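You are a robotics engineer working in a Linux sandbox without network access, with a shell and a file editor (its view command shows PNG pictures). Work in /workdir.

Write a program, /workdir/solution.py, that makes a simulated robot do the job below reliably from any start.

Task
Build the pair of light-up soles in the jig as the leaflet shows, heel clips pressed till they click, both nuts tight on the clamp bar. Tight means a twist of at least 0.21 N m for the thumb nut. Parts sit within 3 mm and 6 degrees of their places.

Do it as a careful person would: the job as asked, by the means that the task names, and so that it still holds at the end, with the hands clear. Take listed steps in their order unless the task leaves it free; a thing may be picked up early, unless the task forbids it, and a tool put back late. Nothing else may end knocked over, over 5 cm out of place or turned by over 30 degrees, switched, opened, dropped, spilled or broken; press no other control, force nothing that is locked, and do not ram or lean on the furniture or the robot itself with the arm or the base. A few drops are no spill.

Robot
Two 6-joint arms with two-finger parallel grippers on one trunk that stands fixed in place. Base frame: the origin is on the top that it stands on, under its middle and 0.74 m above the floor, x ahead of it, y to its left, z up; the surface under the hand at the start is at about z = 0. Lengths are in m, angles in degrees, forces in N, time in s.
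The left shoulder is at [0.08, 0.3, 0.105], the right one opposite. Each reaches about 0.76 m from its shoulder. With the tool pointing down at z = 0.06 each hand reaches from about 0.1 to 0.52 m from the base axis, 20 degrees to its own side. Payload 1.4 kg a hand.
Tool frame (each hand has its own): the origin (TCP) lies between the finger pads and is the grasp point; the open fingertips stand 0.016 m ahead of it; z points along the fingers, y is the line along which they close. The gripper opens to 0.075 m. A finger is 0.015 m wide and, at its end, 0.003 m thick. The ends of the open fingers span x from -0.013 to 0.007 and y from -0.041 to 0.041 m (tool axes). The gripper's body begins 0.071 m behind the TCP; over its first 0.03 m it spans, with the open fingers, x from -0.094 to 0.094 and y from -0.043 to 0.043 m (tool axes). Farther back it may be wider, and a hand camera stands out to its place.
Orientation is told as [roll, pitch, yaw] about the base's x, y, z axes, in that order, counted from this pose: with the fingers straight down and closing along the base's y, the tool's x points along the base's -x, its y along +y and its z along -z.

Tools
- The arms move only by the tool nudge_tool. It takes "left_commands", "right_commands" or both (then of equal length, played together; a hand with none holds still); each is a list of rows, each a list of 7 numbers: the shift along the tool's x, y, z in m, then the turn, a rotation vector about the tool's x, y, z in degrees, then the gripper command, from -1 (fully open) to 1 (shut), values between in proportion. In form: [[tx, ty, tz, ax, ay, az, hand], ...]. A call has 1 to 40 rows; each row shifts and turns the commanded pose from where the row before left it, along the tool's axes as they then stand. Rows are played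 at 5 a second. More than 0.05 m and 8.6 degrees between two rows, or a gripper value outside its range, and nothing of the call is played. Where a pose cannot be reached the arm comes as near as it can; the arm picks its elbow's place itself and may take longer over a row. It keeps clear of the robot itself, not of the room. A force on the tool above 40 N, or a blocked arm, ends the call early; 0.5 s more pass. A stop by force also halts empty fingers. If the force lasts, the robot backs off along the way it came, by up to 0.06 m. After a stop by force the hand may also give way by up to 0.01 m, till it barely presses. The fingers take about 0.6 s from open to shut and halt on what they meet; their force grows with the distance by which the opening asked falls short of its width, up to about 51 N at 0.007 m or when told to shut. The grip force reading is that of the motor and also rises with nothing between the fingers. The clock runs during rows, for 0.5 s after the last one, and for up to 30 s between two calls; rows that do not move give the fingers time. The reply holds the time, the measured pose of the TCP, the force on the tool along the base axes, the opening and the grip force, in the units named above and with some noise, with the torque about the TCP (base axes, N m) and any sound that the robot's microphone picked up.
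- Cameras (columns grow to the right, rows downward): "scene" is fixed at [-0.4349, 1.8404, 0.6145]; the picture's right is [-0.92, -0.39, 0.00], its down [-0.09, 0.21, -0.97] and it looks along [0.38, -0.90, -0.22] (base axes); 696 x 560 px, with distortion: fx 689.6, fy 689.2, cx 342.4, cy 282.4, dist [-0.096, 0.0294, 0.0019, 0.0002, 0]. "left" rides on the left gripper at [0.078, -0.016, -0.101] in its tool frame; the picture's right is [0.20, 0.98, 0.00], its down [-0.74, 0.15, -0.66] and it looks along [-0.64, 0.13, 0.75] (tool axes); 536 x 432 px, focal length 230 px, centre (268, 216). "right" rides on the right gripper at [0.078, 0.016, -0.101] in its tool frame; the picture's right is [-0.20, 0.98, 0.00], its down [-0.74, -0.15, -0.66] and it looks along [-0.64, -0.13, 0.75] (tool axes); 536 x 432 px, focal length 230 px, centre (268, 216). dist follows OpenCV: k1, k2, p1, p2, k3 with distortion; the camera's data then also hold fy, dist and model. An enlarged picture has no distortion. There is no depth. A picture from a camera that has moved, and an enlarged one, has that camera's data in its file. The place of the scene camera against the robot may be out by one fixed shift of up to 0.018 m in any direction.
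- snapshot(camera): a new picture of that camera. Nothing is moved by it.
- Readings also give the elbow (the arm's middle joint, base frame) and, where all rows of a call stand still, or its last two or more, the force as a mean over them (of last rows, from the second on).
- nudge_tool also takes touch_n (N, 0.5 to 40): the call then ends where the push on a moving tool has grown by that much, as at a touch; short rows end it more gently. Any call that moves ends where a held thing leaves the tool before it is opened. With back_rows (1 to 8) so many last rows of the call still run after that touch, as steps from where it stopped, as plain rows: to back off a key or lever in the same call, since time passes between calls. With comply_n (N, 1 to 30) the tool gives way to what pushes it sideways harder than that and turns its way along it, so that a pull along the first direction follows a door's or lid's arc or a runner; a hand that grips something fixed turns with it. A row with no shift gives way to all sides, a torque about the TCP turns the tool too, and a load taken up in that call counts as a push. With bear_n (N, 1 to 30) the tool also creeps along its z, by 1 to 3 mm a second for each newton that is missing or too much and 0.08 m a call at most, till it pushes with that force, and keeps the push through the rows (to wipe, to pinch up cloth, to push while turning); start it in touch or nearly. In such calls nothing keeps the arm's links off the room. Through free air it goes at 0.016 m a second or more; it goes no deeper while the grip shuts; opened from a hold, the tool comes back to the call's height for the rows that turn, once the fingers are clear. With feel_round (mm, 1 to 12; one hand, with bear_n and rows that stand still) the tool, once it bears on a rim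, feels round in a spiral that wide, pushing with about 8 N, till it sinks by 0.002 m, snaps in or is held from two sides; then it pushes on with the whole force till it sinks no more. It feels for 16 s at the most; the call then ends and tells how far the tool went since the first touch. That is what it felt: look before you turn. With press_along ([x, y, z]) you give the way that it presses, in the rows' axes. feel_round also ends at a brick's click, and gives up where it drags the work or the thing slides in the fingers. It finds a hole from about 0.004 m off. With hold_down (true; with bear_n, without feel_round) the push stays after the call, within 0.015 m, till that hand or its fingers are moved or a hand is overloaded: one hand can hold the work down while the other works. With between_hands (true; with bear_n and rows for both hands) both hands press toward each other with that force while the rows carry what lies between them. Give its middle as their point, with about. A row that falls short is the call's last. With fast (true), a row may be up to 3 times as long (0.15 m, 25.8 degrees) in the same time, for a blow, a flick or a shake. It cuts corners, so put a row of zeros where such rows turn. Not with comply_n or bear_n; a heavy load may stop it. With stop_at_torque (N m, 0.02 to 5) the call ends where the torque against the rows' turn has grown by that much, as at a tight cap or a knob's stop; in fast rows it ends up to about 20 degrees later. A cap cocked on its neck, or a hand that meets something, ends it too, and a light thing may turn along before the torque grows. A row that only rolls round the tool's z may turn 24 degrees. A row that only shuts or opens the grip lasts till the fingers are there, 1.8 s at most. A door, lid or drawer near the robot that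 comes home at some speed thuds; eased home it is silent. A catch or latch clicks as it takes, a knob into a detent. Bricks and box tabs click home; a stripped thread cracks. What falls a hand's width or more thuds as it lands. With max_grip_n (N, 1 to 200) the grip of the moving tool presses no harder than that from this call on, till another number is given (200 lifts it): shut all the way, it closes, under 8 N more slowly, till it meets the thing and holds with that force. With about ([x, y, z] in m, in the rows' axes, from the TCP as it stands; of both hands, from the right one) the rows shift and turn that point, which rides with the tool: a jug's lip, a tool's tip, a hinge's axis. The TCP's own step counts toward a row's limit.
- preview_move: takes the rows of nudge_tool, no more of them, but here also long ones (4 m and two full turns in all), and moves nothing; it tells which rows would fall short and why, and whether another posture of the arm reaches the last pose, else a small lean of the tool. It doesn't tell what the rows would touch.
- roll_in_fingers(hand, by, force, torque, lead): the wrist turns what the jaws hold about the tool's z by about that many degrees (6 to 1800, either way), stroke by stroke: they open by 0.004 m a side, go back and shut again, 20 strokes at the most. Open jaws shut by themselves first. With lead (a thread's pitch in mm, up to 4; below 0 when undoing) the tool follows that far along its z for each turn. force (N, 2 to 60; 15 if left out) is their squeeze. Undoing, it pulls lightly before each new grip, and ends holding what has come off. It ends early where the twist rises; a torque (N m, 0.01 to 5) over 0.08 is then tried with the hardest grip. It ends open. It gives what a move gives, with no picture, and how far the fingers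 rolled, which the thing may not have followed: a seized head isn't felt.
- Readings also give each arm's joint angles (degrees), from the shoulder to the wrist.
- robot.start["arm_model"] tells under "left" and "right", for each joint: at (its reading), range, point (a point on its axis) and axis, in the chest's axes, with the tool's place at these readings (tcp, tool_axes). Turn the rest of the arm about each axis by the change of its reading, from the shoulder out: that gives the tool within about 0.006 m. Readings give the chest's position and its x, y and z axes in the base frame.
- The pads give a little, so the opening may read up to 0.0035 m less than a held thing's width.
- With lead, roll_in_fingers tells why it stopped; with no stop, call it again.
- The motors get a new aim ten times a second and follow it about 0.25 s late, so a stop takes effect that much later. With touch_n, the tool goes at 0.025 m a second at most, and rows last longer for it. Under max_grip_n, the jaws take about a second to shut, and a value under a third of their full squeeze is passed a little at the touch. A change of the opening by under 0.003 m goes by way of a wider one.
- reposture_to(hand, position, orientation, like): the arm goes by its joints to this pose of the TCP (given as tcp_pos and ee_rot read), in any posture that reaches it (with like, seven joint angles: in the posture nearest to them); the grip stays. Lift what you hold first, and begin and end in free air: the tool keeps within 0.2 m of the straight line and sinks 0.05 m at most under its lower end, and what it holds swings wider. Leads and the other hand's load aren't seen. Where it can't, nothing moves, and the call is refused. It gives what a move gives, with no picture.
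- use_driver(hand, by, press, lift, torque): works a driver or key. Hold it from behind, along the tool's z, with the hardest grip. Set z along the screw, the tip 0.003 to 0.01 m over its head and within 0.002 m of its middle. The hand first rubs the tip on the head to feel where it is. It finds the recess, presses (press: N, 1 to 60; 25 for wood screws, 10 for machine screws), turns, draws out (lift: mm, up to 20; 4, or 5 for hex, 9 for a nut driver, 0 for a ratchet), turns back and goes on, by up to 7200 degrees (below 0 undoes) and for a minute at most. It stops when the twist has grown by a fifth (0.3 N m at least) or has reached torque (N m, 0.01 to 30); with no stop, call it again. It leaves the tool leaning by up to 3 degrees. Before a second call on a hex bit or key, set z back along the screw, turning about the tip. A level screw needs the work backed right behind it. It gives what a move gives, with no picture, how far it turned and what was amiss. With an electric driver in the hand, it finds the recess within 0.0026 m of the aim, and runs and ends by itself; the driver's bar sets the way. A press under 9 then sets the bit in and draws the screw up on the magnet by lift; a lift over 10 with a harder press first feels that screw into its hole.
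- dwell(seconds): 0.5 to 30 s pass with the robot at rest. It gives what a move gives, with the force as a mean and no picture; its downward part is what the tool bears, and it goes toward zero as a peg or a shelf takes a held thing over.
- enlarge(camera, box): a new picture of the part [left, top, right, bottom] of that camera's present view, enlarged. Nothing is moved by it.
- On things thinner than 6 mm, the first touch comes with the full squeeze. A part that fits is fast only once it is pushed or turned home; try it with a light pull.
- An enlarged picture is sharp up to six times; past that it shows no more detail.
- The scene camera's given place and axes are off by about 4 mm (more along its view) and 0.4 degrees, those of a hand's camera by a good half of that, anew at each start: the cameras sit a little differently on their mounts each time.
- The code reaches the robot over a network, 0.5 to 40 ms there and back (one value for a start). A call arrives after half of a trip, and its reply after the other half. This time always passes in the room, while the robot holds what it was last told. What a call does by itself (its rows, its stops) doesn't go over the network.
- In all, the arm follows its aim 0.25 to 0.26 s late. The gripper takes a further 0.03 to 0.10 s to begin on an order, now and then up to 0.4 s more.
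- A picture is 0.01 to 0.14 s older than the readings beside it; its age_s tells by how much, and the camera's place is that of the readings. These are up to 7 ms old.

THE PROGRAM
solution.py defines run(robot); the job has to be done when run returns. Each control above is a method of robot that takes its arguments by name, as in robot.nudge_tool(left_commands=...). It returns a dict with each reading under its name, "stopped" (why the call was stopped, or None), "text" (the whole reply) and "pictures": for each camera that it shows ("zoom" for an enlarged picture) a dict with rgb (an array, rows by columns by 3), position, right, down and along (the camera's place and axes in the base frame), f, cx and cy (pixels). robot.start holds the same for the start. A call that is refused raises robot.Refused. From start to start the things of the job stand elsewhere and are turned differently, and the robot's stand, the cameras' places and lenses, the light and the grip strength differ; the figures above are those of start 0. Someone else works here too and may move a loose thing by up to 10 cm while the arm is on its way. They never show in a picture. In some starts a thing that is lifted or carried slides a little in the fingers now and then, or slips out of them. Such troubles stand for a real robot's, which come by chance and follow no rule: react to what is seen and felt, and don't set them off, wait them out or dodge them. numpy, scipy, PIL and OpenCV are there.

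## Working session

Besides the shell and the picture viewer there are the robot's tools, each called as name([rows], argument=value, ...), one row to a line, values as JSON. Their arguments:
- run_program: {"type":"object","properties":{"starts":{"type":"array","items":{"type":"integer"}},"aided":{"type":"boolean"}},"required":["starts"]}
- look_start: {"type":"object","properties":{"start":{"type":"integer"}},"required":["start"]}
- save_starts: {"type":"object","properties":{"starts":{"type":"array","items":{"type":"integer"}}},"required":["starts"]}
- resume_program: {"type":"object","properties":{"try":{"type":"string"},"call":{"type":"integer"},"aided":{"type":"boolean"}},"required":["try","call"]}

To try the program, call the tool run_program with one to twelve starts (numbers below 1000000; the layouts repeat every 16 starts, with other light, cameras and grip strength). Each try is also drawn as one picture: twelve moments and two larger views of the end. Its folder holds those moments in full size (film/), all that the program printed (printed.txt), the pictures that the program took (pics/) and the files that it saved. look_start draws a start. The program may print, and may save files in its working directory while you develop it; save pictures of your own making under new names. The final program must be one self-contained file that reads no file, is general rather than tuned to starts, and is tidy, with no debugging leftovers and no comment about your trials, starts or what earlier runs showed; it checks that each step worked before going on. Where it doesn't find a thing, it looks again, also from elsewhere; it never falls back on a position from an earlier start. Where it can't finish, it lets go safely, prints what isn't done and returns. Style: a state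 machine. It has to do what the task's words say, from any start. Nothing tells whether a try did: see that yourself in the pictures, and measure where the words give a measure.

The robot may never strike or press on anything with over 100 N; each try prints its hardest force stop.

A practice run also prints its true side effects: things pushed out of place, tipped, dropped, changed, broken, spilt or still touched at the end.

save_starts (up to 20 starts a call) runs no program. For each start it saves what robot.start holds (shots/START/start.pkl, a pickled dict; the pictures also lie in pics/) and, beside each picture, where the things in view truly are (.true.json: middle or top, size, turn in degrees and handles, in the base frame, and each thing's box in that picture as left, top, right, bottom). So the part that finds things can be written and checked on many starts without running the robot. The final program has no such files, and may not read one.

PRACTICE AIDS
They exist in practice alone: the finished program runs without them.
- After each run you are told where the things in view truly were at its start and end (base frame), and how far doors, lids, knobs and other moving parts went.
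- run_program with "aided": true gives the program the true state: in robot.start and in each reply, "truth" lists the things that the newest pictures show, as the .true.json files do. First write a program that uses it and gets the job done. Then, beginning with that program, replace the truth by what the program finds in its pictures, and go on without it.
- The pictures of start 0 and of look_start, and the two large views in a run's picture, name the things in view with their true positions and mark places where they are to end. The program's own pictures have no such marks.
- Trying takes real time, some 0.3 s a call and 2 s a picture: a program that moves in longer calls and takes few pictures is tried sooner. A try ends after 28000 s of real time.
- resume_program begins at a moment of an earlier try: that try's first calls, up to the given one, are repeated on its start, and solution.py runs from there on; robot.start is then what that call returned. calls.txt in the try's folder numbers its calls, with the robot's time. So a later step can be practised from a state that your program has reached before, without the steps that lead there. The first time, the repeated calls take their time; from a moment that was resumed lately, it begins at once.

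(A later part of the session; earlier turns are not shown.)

run_program(starts=[135,117,116,123])

```text
start 135: the program ran to its end; ended at 829 s after 580 calls; force stops 0; side effects: none; picture: runs/044_start135/film.png
truly, at the start (base frame, m): lilac outsole middle [0.254, -0.354, 0.006], turned -86.0 degrees; white midsole middle [0.245, 0.164, 0.012], turned -89.0 degrees; light module middle [0.421, 0.001, 0.006], turned 5.0 degrees; arch shank middle [0.471, 0.07, 0.006], turned -98.0 degrees; gel pad middle [0.441, 0.228, 0.006], turned -169.0 degrees; pink insole middle [0.255, 0.256, 0.02], turned -90.0 degrees; lilac outsole middle [0.255, 0.054, 0.006], turned -93.0 degrees; white midsole middle [0.277, -0.46, 0.012], turned -89.0 degrees; light module middle [0.368, -0.587, 0.006], turned 51.0 degrees; arch shank middle [0.403, -0.354, 0.006], turned -105.0 degrees; gel pad middle [0.404, -0.484, 0.006], turned -91.0 degrees; pink insole middle [0.196, -0.588, 0.02], turned -61.0 degrees; clamp bar middle [0.428, -0.18, 0.006], turned -88.0 degrees; heel clip middle [0.454, 0.381, 0.01], turned -109.0 degrees; thumb nut middle [0.579, 0.109, 0.008], turned -65.0 degrees; heel clip middle [0.477, -0.555, 0.01], turned 83.0 degrees
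truly, at the end (base frame, m): lilac outsole middle [0.254, -0.354, 0.006], turned -86.0 degrees; white midsole middle [0.245, 0.164, 0.012], turned -89.0 degrees; light module middle [0.421, 0.001, 0.006], turned 5.0 degrees; arch shank middle [0.471, 0.07, 0.006], turned -98.0 degrees; gel pad middle [0.441, 0.228, 0.006], turned -169.0 degrees; pink insole middle [0.255, 0.256, 0.02], turned -90.0 degrees; lilac outsole middle [0.255, 0.054, 0.006], turned -93.0 degrees; white midsole middle [0.277, -0.46, 0.012], turned -89.0 degrees; light module middle [0.368, -0.587, 0.006], turned 51.0 degrees; arch shank middle [0.403, -0.354, 0.006], turned -105.0 degrees; gel pad middle [0.404, -0.484, 0.006], turned -91.0 degrees; pink insole middle [0.196, -0.588, 0.02], turned -61.0 degrees; clamp bar middle [0.347, -0.152, 0.024], turned -90.0 degrees; heel clip middle [0.454, 0.381, 0.01], turned -109.0 degrees; heel clip middle [0.477, -0.555, 0.01], turned 83.0 degrees; thumb nut middle [0.456, -0.43, 0.008], turned 90.0 degrees
{'A': [0, 0, 0, 0, 0, 0, 0, 0, 0, 0], 'B': [0, 0, 0, 0, 0, 0, 0, 0, 0, 0], 'C': [1, 0, 1, 1, 1, 1, 0, 1, 0, 0]}

start 117: the program ran to its end; ended at 971 s after 720 calls; force stops 0; side effects: none; picture: runs/044_start117/film.png
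truly, at the start (base frame, m): lilac outsole middle [0.255, 0.046, 0.006], turned -86.0 degrees; white midsole middle [0.244, 0.561, 0.012], turned -92.0 degrees; light module middle [0.58, 0.493, 0.006], turned 19.0 degrees; arch shank middle [0.345, 0.478, 0.006], turned -81.0 degrees; gel pad middle [0.473, 0.492, 0.006], turned -4.0 degrees; pink insole middle [0.134, 0.681, 0.02], turned -65.0 degrees; lilac outsole middle [0.215, 0.463, 0.006], turned -90.0 degrees; white midsole middle [0.268, -0.06, 0.012], turned -91.0 degrees; light module middle [0.46, -0.105, 0.006], turned -164.0 degrees; arch shank middle [0.415, 0.002, 0.006], turned -109.0 degrees; gel pad middle [0.298, -0.189, 0.006], turned 92.0 degrees; pink insole middle [0.169, -0.182, 0.02], turned -73.0 degrees; clamp bar middle [0.428, 0.303, 0.006], turned -82.0 degrees; heel clip middle [0.536, 0.661, 0.01], turned -98.0 degrees; thumb nut middle [0.399, 0.65, 0.008], turned -80.0 degrees; heel clip middle [0.382, -0.158, 0.01], turned -161.0 degrees
truly, at the end (base frame, m): lilac outsole middle [0.255, 0.046, 0.006], turned -86.0 degrees; white midsole middle [0.244, 0.561, 0.012], turned -92.0 degrees; arch shank middle [0.345, 0.478, 0.006], turned -81.0 degrees; pink insole middle [0.134, 0.681, 0.02], turned -65.0 degrees; lilac outsole middle [0.215, 0.463, 0.006], turned -90.0 degrees; white midsole middle [0.268, -0.06, 0.012], turned -91.0 degrees; light module middle [0.46, -0.105, 0.006], turned -164.0 degrees; arch shank middle [0.415, 0.002, 0.006], turned -109.0 degrees; gel pad middle [0.298, -0.189, 0.006], turned 92.0 degrees; pink insole middle [0.169, -0.182, 0.02], turned -73.0 degrees; clamp bar middle [0.315, 0.251, 0.046], turned 90.0 degrees; heel clip middle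 [0.536, 0.661, 0.01], turned -98.0 degrees; thumb nut middle [0.399, 0.65, 0.008], turned -80.0 degrees; heel clip middle [0.382, -0.158, 0.01], turned -161.0 degrees; leaflet middle [0.585, 0.214, 0.133], turned -91.0 degrees; insole rest middle [0.169, -0.181, 0.009], turned -73.0 degrees
{'direct': [1, 1, 1, 1, 1, 1, 1, 1, 1, 1, 1, 1, 1, 1, 1, 1, 1, 1], 'A': [0, 1, 1, 0], 'B': [1, 1, 0, 1], 'C': [1, 1, 1, 1]}

start 116: the program ran to its end; ended at 1004 s after 710 calls; force stops 0; side effects: none; picture: runs/044_start116/film.png
truly, at the start (base frame, m): lilac outsole middle [0.255, -0.354, 0.006], turned -86.0 degrees; white midsole middle [0.245, 0.157, 0.012], turned -93.0 degrees; light module middle [0.449, 0.162, 0.006], turned -165.0 degrees; arch shank middle [0.429, 0.112, 0.006], turned -89.0 degrees; gel pad middle [0.441, 0.044, 0.006], turned 60.0 degrees; pink insole middle [0.213, 0.27, 0.02], turned -84.0 degrees; lilac outsole middle [0.255, 0.054, 0.006], turned -93.0 degrees; white midsole middle [0.262, -0.458, 0.012], turned -84.0 degrees; light module middle [0.491, -0.431, 0.006], turned -22.0 degrees; arch shank middle [0.428, -0.344, 0.006], turned -88.0 degrees; gel pad middle [0.412, -0.659, 0.006], turned 107.0 degrees; pink insole middle [0.278, -0.56, 0.02], turned -86.0 degrees; clamp bar middle [0.45, -0.161, 0.006], turned -87.0 degrees; heel clip middle [0.506, 0.319, 0.01], turned 121.0 degrees; thumb nut middle [0.521, 0.238, 0.008], turned -100.0 degrees; heel clip middle [0.476, -0.558, 0.01], turned -63.0 degrees
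truly, at the end (base frame, m): lilac outsole middle [0.255, -0.354, 0.006], turned -86.0 degrees; white midsole middle [0.245, 0.157, 0.012], turned -93.0 degrees; light module middle [0.449, 0.162, 0.006], turned -165.0 degrees; arch shank middle [0.429, 0.112, 0.006], turned -89.0 degrees; gel pad middle [0.441, 0.044, 0.006], turned 60.0 degrees; pink insole middle [0.213, 0.27, 0.02], turned -84.0 degrees; lilac outsole middle [0.255, 0.054, 0.006], turned -93.0 degrees; white midsole middle [0.262, -0.458, 0.012], turned -84.0 degrees; light module middle [0.491, -0.431, 0.006], turned -22.0 degrees; arch shank middle [0.428, -0.344, 0.006], turned -88.0 degrees; gel pad middle [0.412, -0.659, 0.006], turned 107.0 degrees; pink insole middle [0.278, -0.56, 0.02], turned -86.0 degrees; clamp bar middle [0.316, -0.151, 0.046], turned -90.0 degrees; heel clip middle [0.506, 0.319, 0.01], turned 121.0 degrees; thumb nut middle [0.521, 0.238, 0.008], turned -100.0 degrees; heel clip middle [0.476, -0.558, 0.01], turned -63.0 degrees
insert: the clamp bar has slipped from the right hand
{'A': [0, 1, 0, 1, 0, 0, 0, 0, 0], 'direct': [1, 1, 1, 1, 1], 'B': [0, 1, 0, 1, 0, 1, 1, 1], 'C': [1, 1, 1, 1, 1, 1, 1, 1]}

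start 123: the program ran to its end; ended at 1720 s after 1290 calls; force stops 0; side effects: none; picture: runs/044_start123/film.png
truly, at the start (base frame, m): lilac outsole middle [0.236, 0.099, 0.006], turned -93.0 degrees; white midsole middle [0.368, 0.628, 0.012], turned -93.0 degrees; light module middle [0.492, 0.783, 0.006], turned -66.0 degrees; arch shank middle [0.487, 0.434, 0.006], turned -112.0 degrees; gel pad middle [0.18, 0.666, 0.006], turned -110.0 degrees; pink insole middle [0.317, 0.72, 0.02], turned -90.0 degrees; lilac outsole middle [0.305, 0.504, 0.006], turned -93.0 degrees; white midsole middle [0.21, -0.029, 0.012], turned -92.0 degrees; light module middle [0.391, -0.038, 0.006], turned 151.0 degrees; arch shank middle [0.408, 0.028, 0.006], turned -69.0 degrees; gel pad middle [0.536, 0.026, 0.006], turned -103.0 degrees; pink insole middle [0.305, -0.154, 0.02], turned -109.0 degrees; clamp bar middle [0.48, 0.214, 0.006], turned -89.0 degrees; heel clip middle [0.549, 0.631, 0.01], turned -13.0 degrees; thumb nut middle [0.509, 0.497, 0.008], turned 93.0 degrees; heel clip middle [0.533, -0.22, 0.01], turned 63.0 degrees
truly, at the end (base frame, m): lilac outsole middle [0.236, 0.099, 0.006], turned -93.0 degrees; white midsole middle [0.368, 0.628, 0.012], turned -93.0 degrees; light module middle [0.492, 0.783, 0.006], turned -66.0 degrees; arch shank middle [0.487, 0.434, 0.006], turned -112.0 degrees; gel pad middle [0.18, 0.666, 0.006], turned -110.0 degrees; pink insole middle [0.317, 0.72, 0.02], turned -90.0 degrees; lilac outsole middle [0.305, 0.504, 0.006], turned -93.0 degrees; white midsole middle [0.21, -0.029, 0.012], turned -92.0 degrees; light module middle [0.391, -0.038, 0.006], turned 151.0 degrees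; arch shank middle [0.408, 0.028, 0.006], turned -69.0 degrees; gel pad middle [0.536, 0.026, 0.006], turned -103.0 degrees; pink insole middle [0.305, -0.154, 0.02], turned -109.0 degrees; clamp bar middle [0.366, 0.301, 0.06], turned 91.0 degrees; heel clip middle [0.549, 0.631, 0.01], turned -13.0 degrees; thumb nut middle [0.509, 0.497, 0.008], turned 93.0 degrees; heel clip middle [0.533, -0.22, 0.01], turned 63.0 degrees
insert: the clamp bar has slipped from the left hand
insert: the clamp bar has slipped from the left hand
{'A': [0, 0, 0, 0], 'B': [1, 1, 1], 'C': [1, 1, 1], 'direct': [1, 1, 1, 1, 1, 1, 1, 1, 1, 1, 1, 1, 1, 1, 1, 1, 1, 1, 1, 1]}
```

```bash
cd /workdir; cat dev/x_bar.py; cat src/e_hand.py; cat dev/build.sh; wc src/*.py
```

```text
"""tries ways of wiggling the bar onto its studs"""
from jobrun import *
def spiral(h,r0,r1,turns,sway,force,n=8):
    a=np.arange(turns*n+1)*2*np.pi/n;r=np.linspace(r0,r1,len(a))
    steps=[[q*MM*np.cos(t),q*MM*np.sin(t),0,0,0,sway*DEG*np.sin(1.5*t)] for q,t in zip(r,a)]
    h.play([moved(h.aim,s) for s in steps]+[h.aim],bear_n=force)
def run(robot):
    rng=np.random.default_rng(1);base.STEPS[:]=[('clamp bar',0)]
    def insert(j):
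        h=j.main;entry=ENTRY['clamp bar'][0]*MM;k=0;res={}
        for n in range(30):
            goal=j.over_seat(entry+2*MM)@flat_pose(*rng.normal(size=2)*.5*MM)
            h.settle(goal,.4*MM,1.2*MM,.3*DEG);r0=relof(h)
            v='ABC'[k%3];f=4 if v=='A' else 2
            h.press(f)
            if j.height<8*MM: v='direct';h.press(4)
            else:
                k+=1
                if v=='A': h.wiggle(3*MM,.7*DEG,4)
                if v=='B': spiral(h,2,5,2,.8,2)
                if v=='C': spiral(h,3,8,3,1.2,2)
                h.press(f)
                if j.height<20*MM and not j.is_in():
                    h.wiggle(3*MM,.7*DEG,6 if v=='A' else 3);h.press(6 if v=='A' else 3)
            ok=j.is_in();res.setdefault(v,[]).append(int(ok));log('RES',v,ok,r0,mm(j.height))
            if ok:
                load=h.load;g=j.place@j.move.grasp.frame;h.release(.042);h.slide(g);h.settle(g,.001,.001);h.shut();h.load=load;h.hold=inverse(h.frame)@j.place;h.hold[1,3]=0
            j.aim_anew()
        print(res);h.press(3);h.release(.04);j.back_off(h,.04);return None
    Job.insert=insert
    drive(robot)


ONE_STEP = np.repeat([8 * MM, 4 * DEG], 3)
# Slices of a finger (mm): the way from its tip, how far it spreads along x, and its thickness.
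FINGER = np.array([(0, 6, 3), (14, 19, 5.5), (27, 30, 7.6), (68, 70, 26), (80, 80, 30)])
BOB = np.array([0, -0.5, -1.2, 1.4, 0, 0]) * DEG


class Trouble(Exception):
    """A step did not work out; the state machine decides how to go on."""


def finger_sections(gap):
    """Corners of the slices of both fingers, from the tips back, in the grip frame."""
    return [np.array([[(x, side * (gap / MM / 2 + y), z) for x in (-5.8, far) for y in (-1, thick)]
                      for z, far, thick in FINGER]) * MM for side in (1, -1)]


@functools.lru_cache(maxsize=200)
def hand_points(gap):
    """Points spread over the outside of a hand and its camera, in the grip frame."""
    points, shares = [], np.linspace(0, 1, 8)[:, None, None]
    for slices in finger_sections(gap + 3 * MM):
        for low, high in zip(slices, slices[1:]):
            for corners in np.linspace(low, high, 3, endpoint=False):
                points += list(corners[:2] + shares * (corners[2:] - corners[:2]))
    body = [(x, y, 87) for x in np.linspace(-10, 98, 8) for y in np.linspace(-65, 65, 9)]
    body += [(x, y, z) for x in (-10, 98) for y in np.linspace(-65, 65, 7) for z in (120, 160)]
    camera = [(x, y, z) for x, z in ((-80, 103), (-97, 103), (-111, 121))
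              for y in np.linspace(-42, 42, 6)]
    return np.vstack(points + [np.array(body + camera) * MM])


def told_pose(shot):
    axes = np.transpose([shot["right"], shot["down"], shot["along"]])
    return pose(nearest_rotation(axes), shot["position"])


class View:
    """Pictures that a hand took from one place."""

    def __init__(self, hand, joints):
        self.hand, self.joints, self.pictures = hand, joints, []

    @property
    def frame(self):
        return self.hand.calibration.true_frame(self.joints)

    @property
    def camera(self):
        return self.frame @ self.hand.mount


class Hand:
    """One arm with its gripper and camera. Poses given to it and by it are true ones."""

    def __init__(self, robot, name):
        self.robot, self.name, self.side = robot, name, 1 if name == "left" else -1
        self.linkage = Linkage(robot.start, name)
        self.calibration = Calibration(self.linkage)
        self.opening, self.bench_colour = WIDE_OPEN, np.array([80.0, 120.0, 130.0])
        self.load = self.hold = None
        self.sounds = ""
        self.read(robot.start)
        self.aim = self.reading
        self.told_mount = inverse(self.reading) @ told_pose(robot.start["pictures"][name])
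        self.mount = self.told_mount

    def read(self, reply):
        angles = Rotation.from_euler("xyz", reply[self.name + "_ee_rot"], degrees=True)
        self.reading = pose(angles.as_matrix() @ TOOL_DOWN, reply[self.name + "_tcp_pos"]) @ GRIP
        self.joints = self.linkage.joints_at(self.reading)
        self.gap = reply[self.name + "_finger_gap"]
        self.force = np.array(reply[self.name + "_ft_force"])
        self.twist = reply[self.name + "_torque"][2]
        self.sounds += reply.get("heard") or ""
        return reply

    @property
    def frame(self):
        return self.calibration.true_frame(self.joints)

    @property
    def facing(self):
        """The yaw of the hand when its wrist is not rolled."""
        return self.joints[0] * self.linkage.senses[0]

    @property
    def heard_click(self):
        return "snap" in self.sounds or "click" in self.sounds

    @property
    def foot(self):
        return apply(self.calibration.anchor, self.linkage.foot)

    def reading_for(self, frame):
        return self.linkage.chain(self.calibration.joints_for(frame))[0]

    def rows_to(self, aims):
        """The rows of a call that leads through some motor poses."""
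        rows, grip = [], np.clip(1 - 2 * self.opening / WIDE_OPEN, -1, 1)
        for before, aim in zip([self.aim] + aims, aims):
            step = GRIP @ inverse(before) @ aim @ inverse(GRIP)
            rows.append([float(value) for value in (*step[:3, 3], *turn_vector(step) / DEG, grip)])
        return {self.name + "_commands": rows}

    def play(self, aims, rest=0, heed=0.25, **options):
        """Sends the hand through motor poses in one call and gives the reply.

        The share `heed` of the hand's lag is put down to sag, and made up for in later moves.
        """
        reply = self.read(self.robot.nudge_tool(**self.rows_to(aims + aims[-1:] * rest), **options))
        self.aim = aims[-1]
        yielded = reply["stopped"] or "bear_n" in options
        if yielded or "out of reach" in reply["text"]:
            self.aim = self.reading
        elif not options:
            self.heed_lag(heed)
        if self.load and "left the tool" in (reply["stopped"] or ""):
            raise Trouble(f"the {self.load.name} has slipped from the {self.name} hand")
        return reply

    def heed_lag(self, share):
        self.aim = moved(self.aim, share * difference(self.aim, self.reading))

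    def follow(self, path, pace, rest):
        """Plays a dense path of motor poses, easing in and out, at `pace` metres a row."""
        steps = np.array([difference(a, b) for a, b in zip(path, path[1:])])
        lengths = np.maximum(np.linalg.norm(steps[:, :3], axis=1) / pace,
                             np.linalg.norm(steps[:, 3:], axis=1) / min(7 * DEG, pace * 4))
        marks = np.r_[0, np.cumsum(lengths + 1e-9)]
        count = int(marks[-1] * 1.2) + 2
        speeds = np.minimum(np.minimum(np.arange(count), np.arange(count)[::-1]) + 0.7, 2.5)
        speeds = np.ones(count) if count < 14 else speeds
        aims = []
        for mark in np.cumsum(speeds) / speeds.sum() * marks[-1]:
            i = min(np.searchsorted(marks, mark) - 1, len(steps) - 1)
            aims.append(moved(path[i], steps[i] * (mark - marks[i]) / (marks[i + 1] - marks[i])))
        for first in range(0, count, 36):
            reply = self.play(aims[first:first + 36], rest if first + 36 >= count else 0)
            if reply["stopped"]:
                raise Trouble(f"the {self.name} arm was stopped: {reply['stopped']}")
        if not self.is_near(path[-1]) and np.linalg.norm(self.force) < 8:
            miss = difference(self.reading, path[-1]).clip(-2 * ONE_STEP, 2 * ONE_STEP)
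            self.play([moved(self.aim, miss / 2), moved(self.aim, miss)], rest=2)
        if not self.is_near(path[-1]):
            raise Trouble(f"the {self.name} arm did not get to its goal")

    def is_near(self, aim):
        miss = difference(aim, self.reading)
        return np.linalg.norm(miss[:3]) < 15 * MM and np.linalg.norm(miss[3:]) < 7 * DEG

    def travel(self, *frames, pace=30 * MM, rest=2):
        """Goes through poses by even turns of the joints."""
        joints, path = self.linkage.joints_at(self.aim), [self.aim]
        for frame in frames:
            goal = self.calibration.joints_for(frame)
            count = int(np.abs(goal - joints).max() / (4 * DEG)) + 1
            path += [self.linkage.chain(joints + (goal - joints) * (i + 1) / count)[0]
                     for i in range(count)]
            joints = goal
        self.follow(path, pace, rest)

    def slide(self, *frames, pace=12 * MM, rest=1):
        """Goes through poses on straight lines."""
        self.follow([self.aim] + [self.reading_for(frame) for frame in frames], pace, rest)

    def settle(self, frame, level, height, angle=0.5 * DEG, tries=6):
        """Edges the hand to a pose, asking less with each try, unless it bears on something.

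        Each step is a small bob, so that the joints always stop on the same side of their friction.
        """
        for leeway in 1 + np.arange(tries) / 5:
            miss = difference(self.frame, frame)
            errors = np.linalg.norm(miss[:2]), abs(miss[2]), np.linalg.norm(miss[3:])
            if np.all(errors < leeway * np.array([level, height, angle])):
                self.heed_lag(0.4)
                return
            if self.force[2] > 15:
                return
            aim = moved(self.aim, 0.8 * miss.clip(-ONE_STEP, ONE_STEP))
            joints = self.linkage.joints_at(aim)
            bob = [self.linkage.chain(joints + share * BOB)[0] for share in (1, 1, 0.5)]
            self.play(bob + [aim], rest=1, heed=0)

    def press(self, force):
        """Lets the hand creep along its fingers till it bears on something."""
        for _ in range(4):
            reply = self.play([self.aim] * 4, bear_n=force)
            if reply["stopped"]:
                raise Trouble(f"the {self.name} arm was stopped: {reply['stopped']}")
            if self.force @ self.reading[:3, 2] > 0.5 * force:
                return

    def wiggle(self, radius, sway, force):
        """Bears on something and circles once, so that a part on a rim finds its way in."""
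        steps = [[radius * np.cos(angle), radius * np.sin(angle), 0, 0, 0, sway * np.sin(2 * angle)]
                 for angle in np.pi + np.arange(9) * np.pi / 4]
        self.play([moved(self.aim, step) for step in steps] + [self.aim], bear_n=force)

    def roll_to(self, yaw, centre, step, **options):
        """Rolls about an upright axis, `step` a row. Tells whether the call was stopped."""
        sweep = wrap(yaw - self.facing) - wrap(yaw_of(self.frame) - self.facing)
        shares = np.linspace(1, 0, int(abs(sweep) / step) + 2)[1:37]
        aims = [self.reading_for(flat_pose(*centre, yaw - share * sweep)) for share in shares]
        return bool(self.play(aims, **options)["stopped"])

    def release(self, gap):
        """Takes the weight off the load and lets go of it."""
        self.play([self.aim @ flat_pose(0, 0, 2 * MM)])
        self.open(gap)
        self.load = None

    def open(self, gap):
        self.opening = min(gap, WIDE_OPEN)
        self.play([self.aim] * 2)

    def shut(self, force=200):
        self.opening = 0.0
        self.play([self.aim] * 2, max_grip_n=force)

    def picture(self, shot):
        picture = Picture(shot, self.bench_colour)
        to_camera = inverse(self.mount)
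        for slices in finger_sections(self.gap):
            for low, high in zip(slices, slices[1:]):
                picture.cover(apply(to_camera, np.vstack([low, high])), 0.006)
        body = [(x, y, z) for x in (-14, 100) for y in (-75, 75) for z in (75, 120)]
        picture.cover(apply(to_camera, np.array(body) * MM), 0.01)
        return picture

    def view(self):
        shot = self.robot.snapshot(camera=self.name)["pictures"][self.name]
        colour = bench_colour(shot["rgb"])
        if colour is not None:
            self.bench_colour = colour
        view = View(self, self.linkage.joints_at(told_pose(shot) @ inverse(self.told_mount)))
        view.pictures.append(self.picture(shot))
        return view

    def enlarge(self, view, points):
        """Adds an enlarged picture of some points to a view that was just taken."""
        wide = view.pictures[0]
        pixels = wide.project(apply(inverse(view.camera), points)).clip(0, wide.size)
        size = wide.size * np.clip(((np.ptp(pixels, axis=0) + 24) / wide.size).max(), 0.2, 1)
        corner = np.clip((pixels.min(0) + pixels.max(0) - size) / 2, 0, wide.size - size)
        box = [int(value) for value in (*corner, *(corner + size))]
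        view.pictures.append(
            self.picture(self.robot.enlarge(camera=self.name, box=box)["pictures"]["zoom"]))

    def find_mount(self, views):
        """Learns where the camera truly sits from where it sees the open fingers."""
        pivot, steps = inverse(self.told_mount), []
        for view in views:
            picture = copy.copy(view.pictures[0])
            picture.free = np.ones_like(picture.free)
            fit = fit_edges([picture], [(SHAPES["fingers", 0], pivot)], pivot,
                            [3 * MM] * 3 + [0.15 * DEG] * 3, 5 * MM)
            steps.append(np.r_[fit.support, fit.step])
        best = sorted(steps, key=lambda step: -step[0])[:max(3, len(steps) // 3)]
        self.mount = inverse(pivot @ moved(np.eye(4), np.median(best, 0)[1:]))

    def polar(self, swing, reach, height, lean=0.0):
        """A pose given from the arm's foot; `swing` counts outward, away from the other arm."""
        return (flat_pose(*self.foot, self.side * swing)
                @ pose(turn([0, -lean, 0]), (reach, 0, height)))

    def clears_itself(self, frame):
        """Whether the hand can come down to a pose without meeting its own arm."""
        if np.linalg.norm((frame @ [0, 0, 0.13, 1])[:2] - self.foot[:2]) > 0.19:
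            return True
        outside = shifted(frame, unit((frame[:3, 3] - self.foot) * [1, 1, 0]) * 0.1)
        way = [outside, frame @ flat_pose(0, 0, 45 * MM), frame @ flat_pose(-3 * MM, 0), frame]
        rows = self.rows_to([self.reading_for(station) for station in way])
        return "robot's body" not in self.robot.preview_move(**rows)["text"]

    def within_reach(self, frame):
        """The pose, leant and rolled back as little as the joints' limits ask for."""
        outward = unit((frame[:3, 3] - self.foot) * [1, 1, 0])
        roll = self.linkage.solve(frame)[0][5] * self.linkage.senses[5]
        excess = roll - np.clip(roll, -100 * DEG, 100 * DEG)
        for rolled in (frame, frame @ flat_pose(0, 0, 0, -excess)):
            leant = np.array([moved(rolled, np.r_[0, 0, 0, np.cross(outward, UP) * lean])
                              for lean in sorted(np.arange(-20, 50, 2) * DEG, key=abs)])
            reached = self.calibration.room(leant) > 1.5 * DEG
            if reached.any():
                return leant[reached.argmax()]
        raise Trouble(f"the {self.name} arm cannot reach {frame[:3, 3].round(2)}")

    def outline(self):
        """Points on the hand and on what it holds, in the grip frame."""
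        points = hand_points(round(max(self.gap, self.opening), 3))
        if self.load is None:
            return points
        edges = self.load.shape.edges[::4, :3] * MM
        return np.vstack([points, apply(self.hold, edges), apply(self.hold, edges * [1, 1, 0])])

    def raised(self, frame, height):
        """The pose drawn back along the fingers till hand and load are at a height."""
        for _ in range(2):
            rise = max(0.0, height - apply(frame, self.outline())[:, 2].min())
            frame = self.within_reach(shifted(frame, frame[:3, 2] * rise / frame[2, 2]))
        return frame

    def drawn_in(self, frame):
        """The pose brought toward the arm's foot, if it is far out."""
        outward = (frame[:3, 3] - self.foot) * [1, 1, 0]
        excess = max(0, np.linalg.norm(outward) - 0.3)
        return self.within_reach(shifted(frame, -excess * unit(outward)))

    def swept(self, frames):
        """Points that hand and load pass on the way through some poses."""
        anchor, outline, path = self.calibration.anchor, self.outline(), []
        joints = [self.linkage.solve(inverse(anchor) @ frame)[0] for frame in frames]
        for start, end in zip(joints, joints[1:]):
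            path += list(np.linspace(start, end, int(np.abs(end - start).max() / (2 * DEG)) + 2))
        return np.vstack([apply(anchor @ self.linkage.chain(angles)[0], outline)
                          for angles in path])
#!/bin/sh
cd /workdir && cat src/[a-j]*.py > solution.py && python3 -c "import ast;ast.parse(open('solution.py').read())" && wc -l solution.py
   120    446   3516 src/a_geom.py
   456   2786  22883 src/b_vision.py
   178   1018   8380 src/c_models.py
   181   1151   9695 src/d_arm.py
   318   1781  15292 src/e_hand.py
   222   1385  10966 src/f_scene.py
   103    623   5476 src/g_bench.py
   306   2016  15647 src/h_plan.py
   688   3534  31828 src/i_job.py
  2572  14740 123683 total
```

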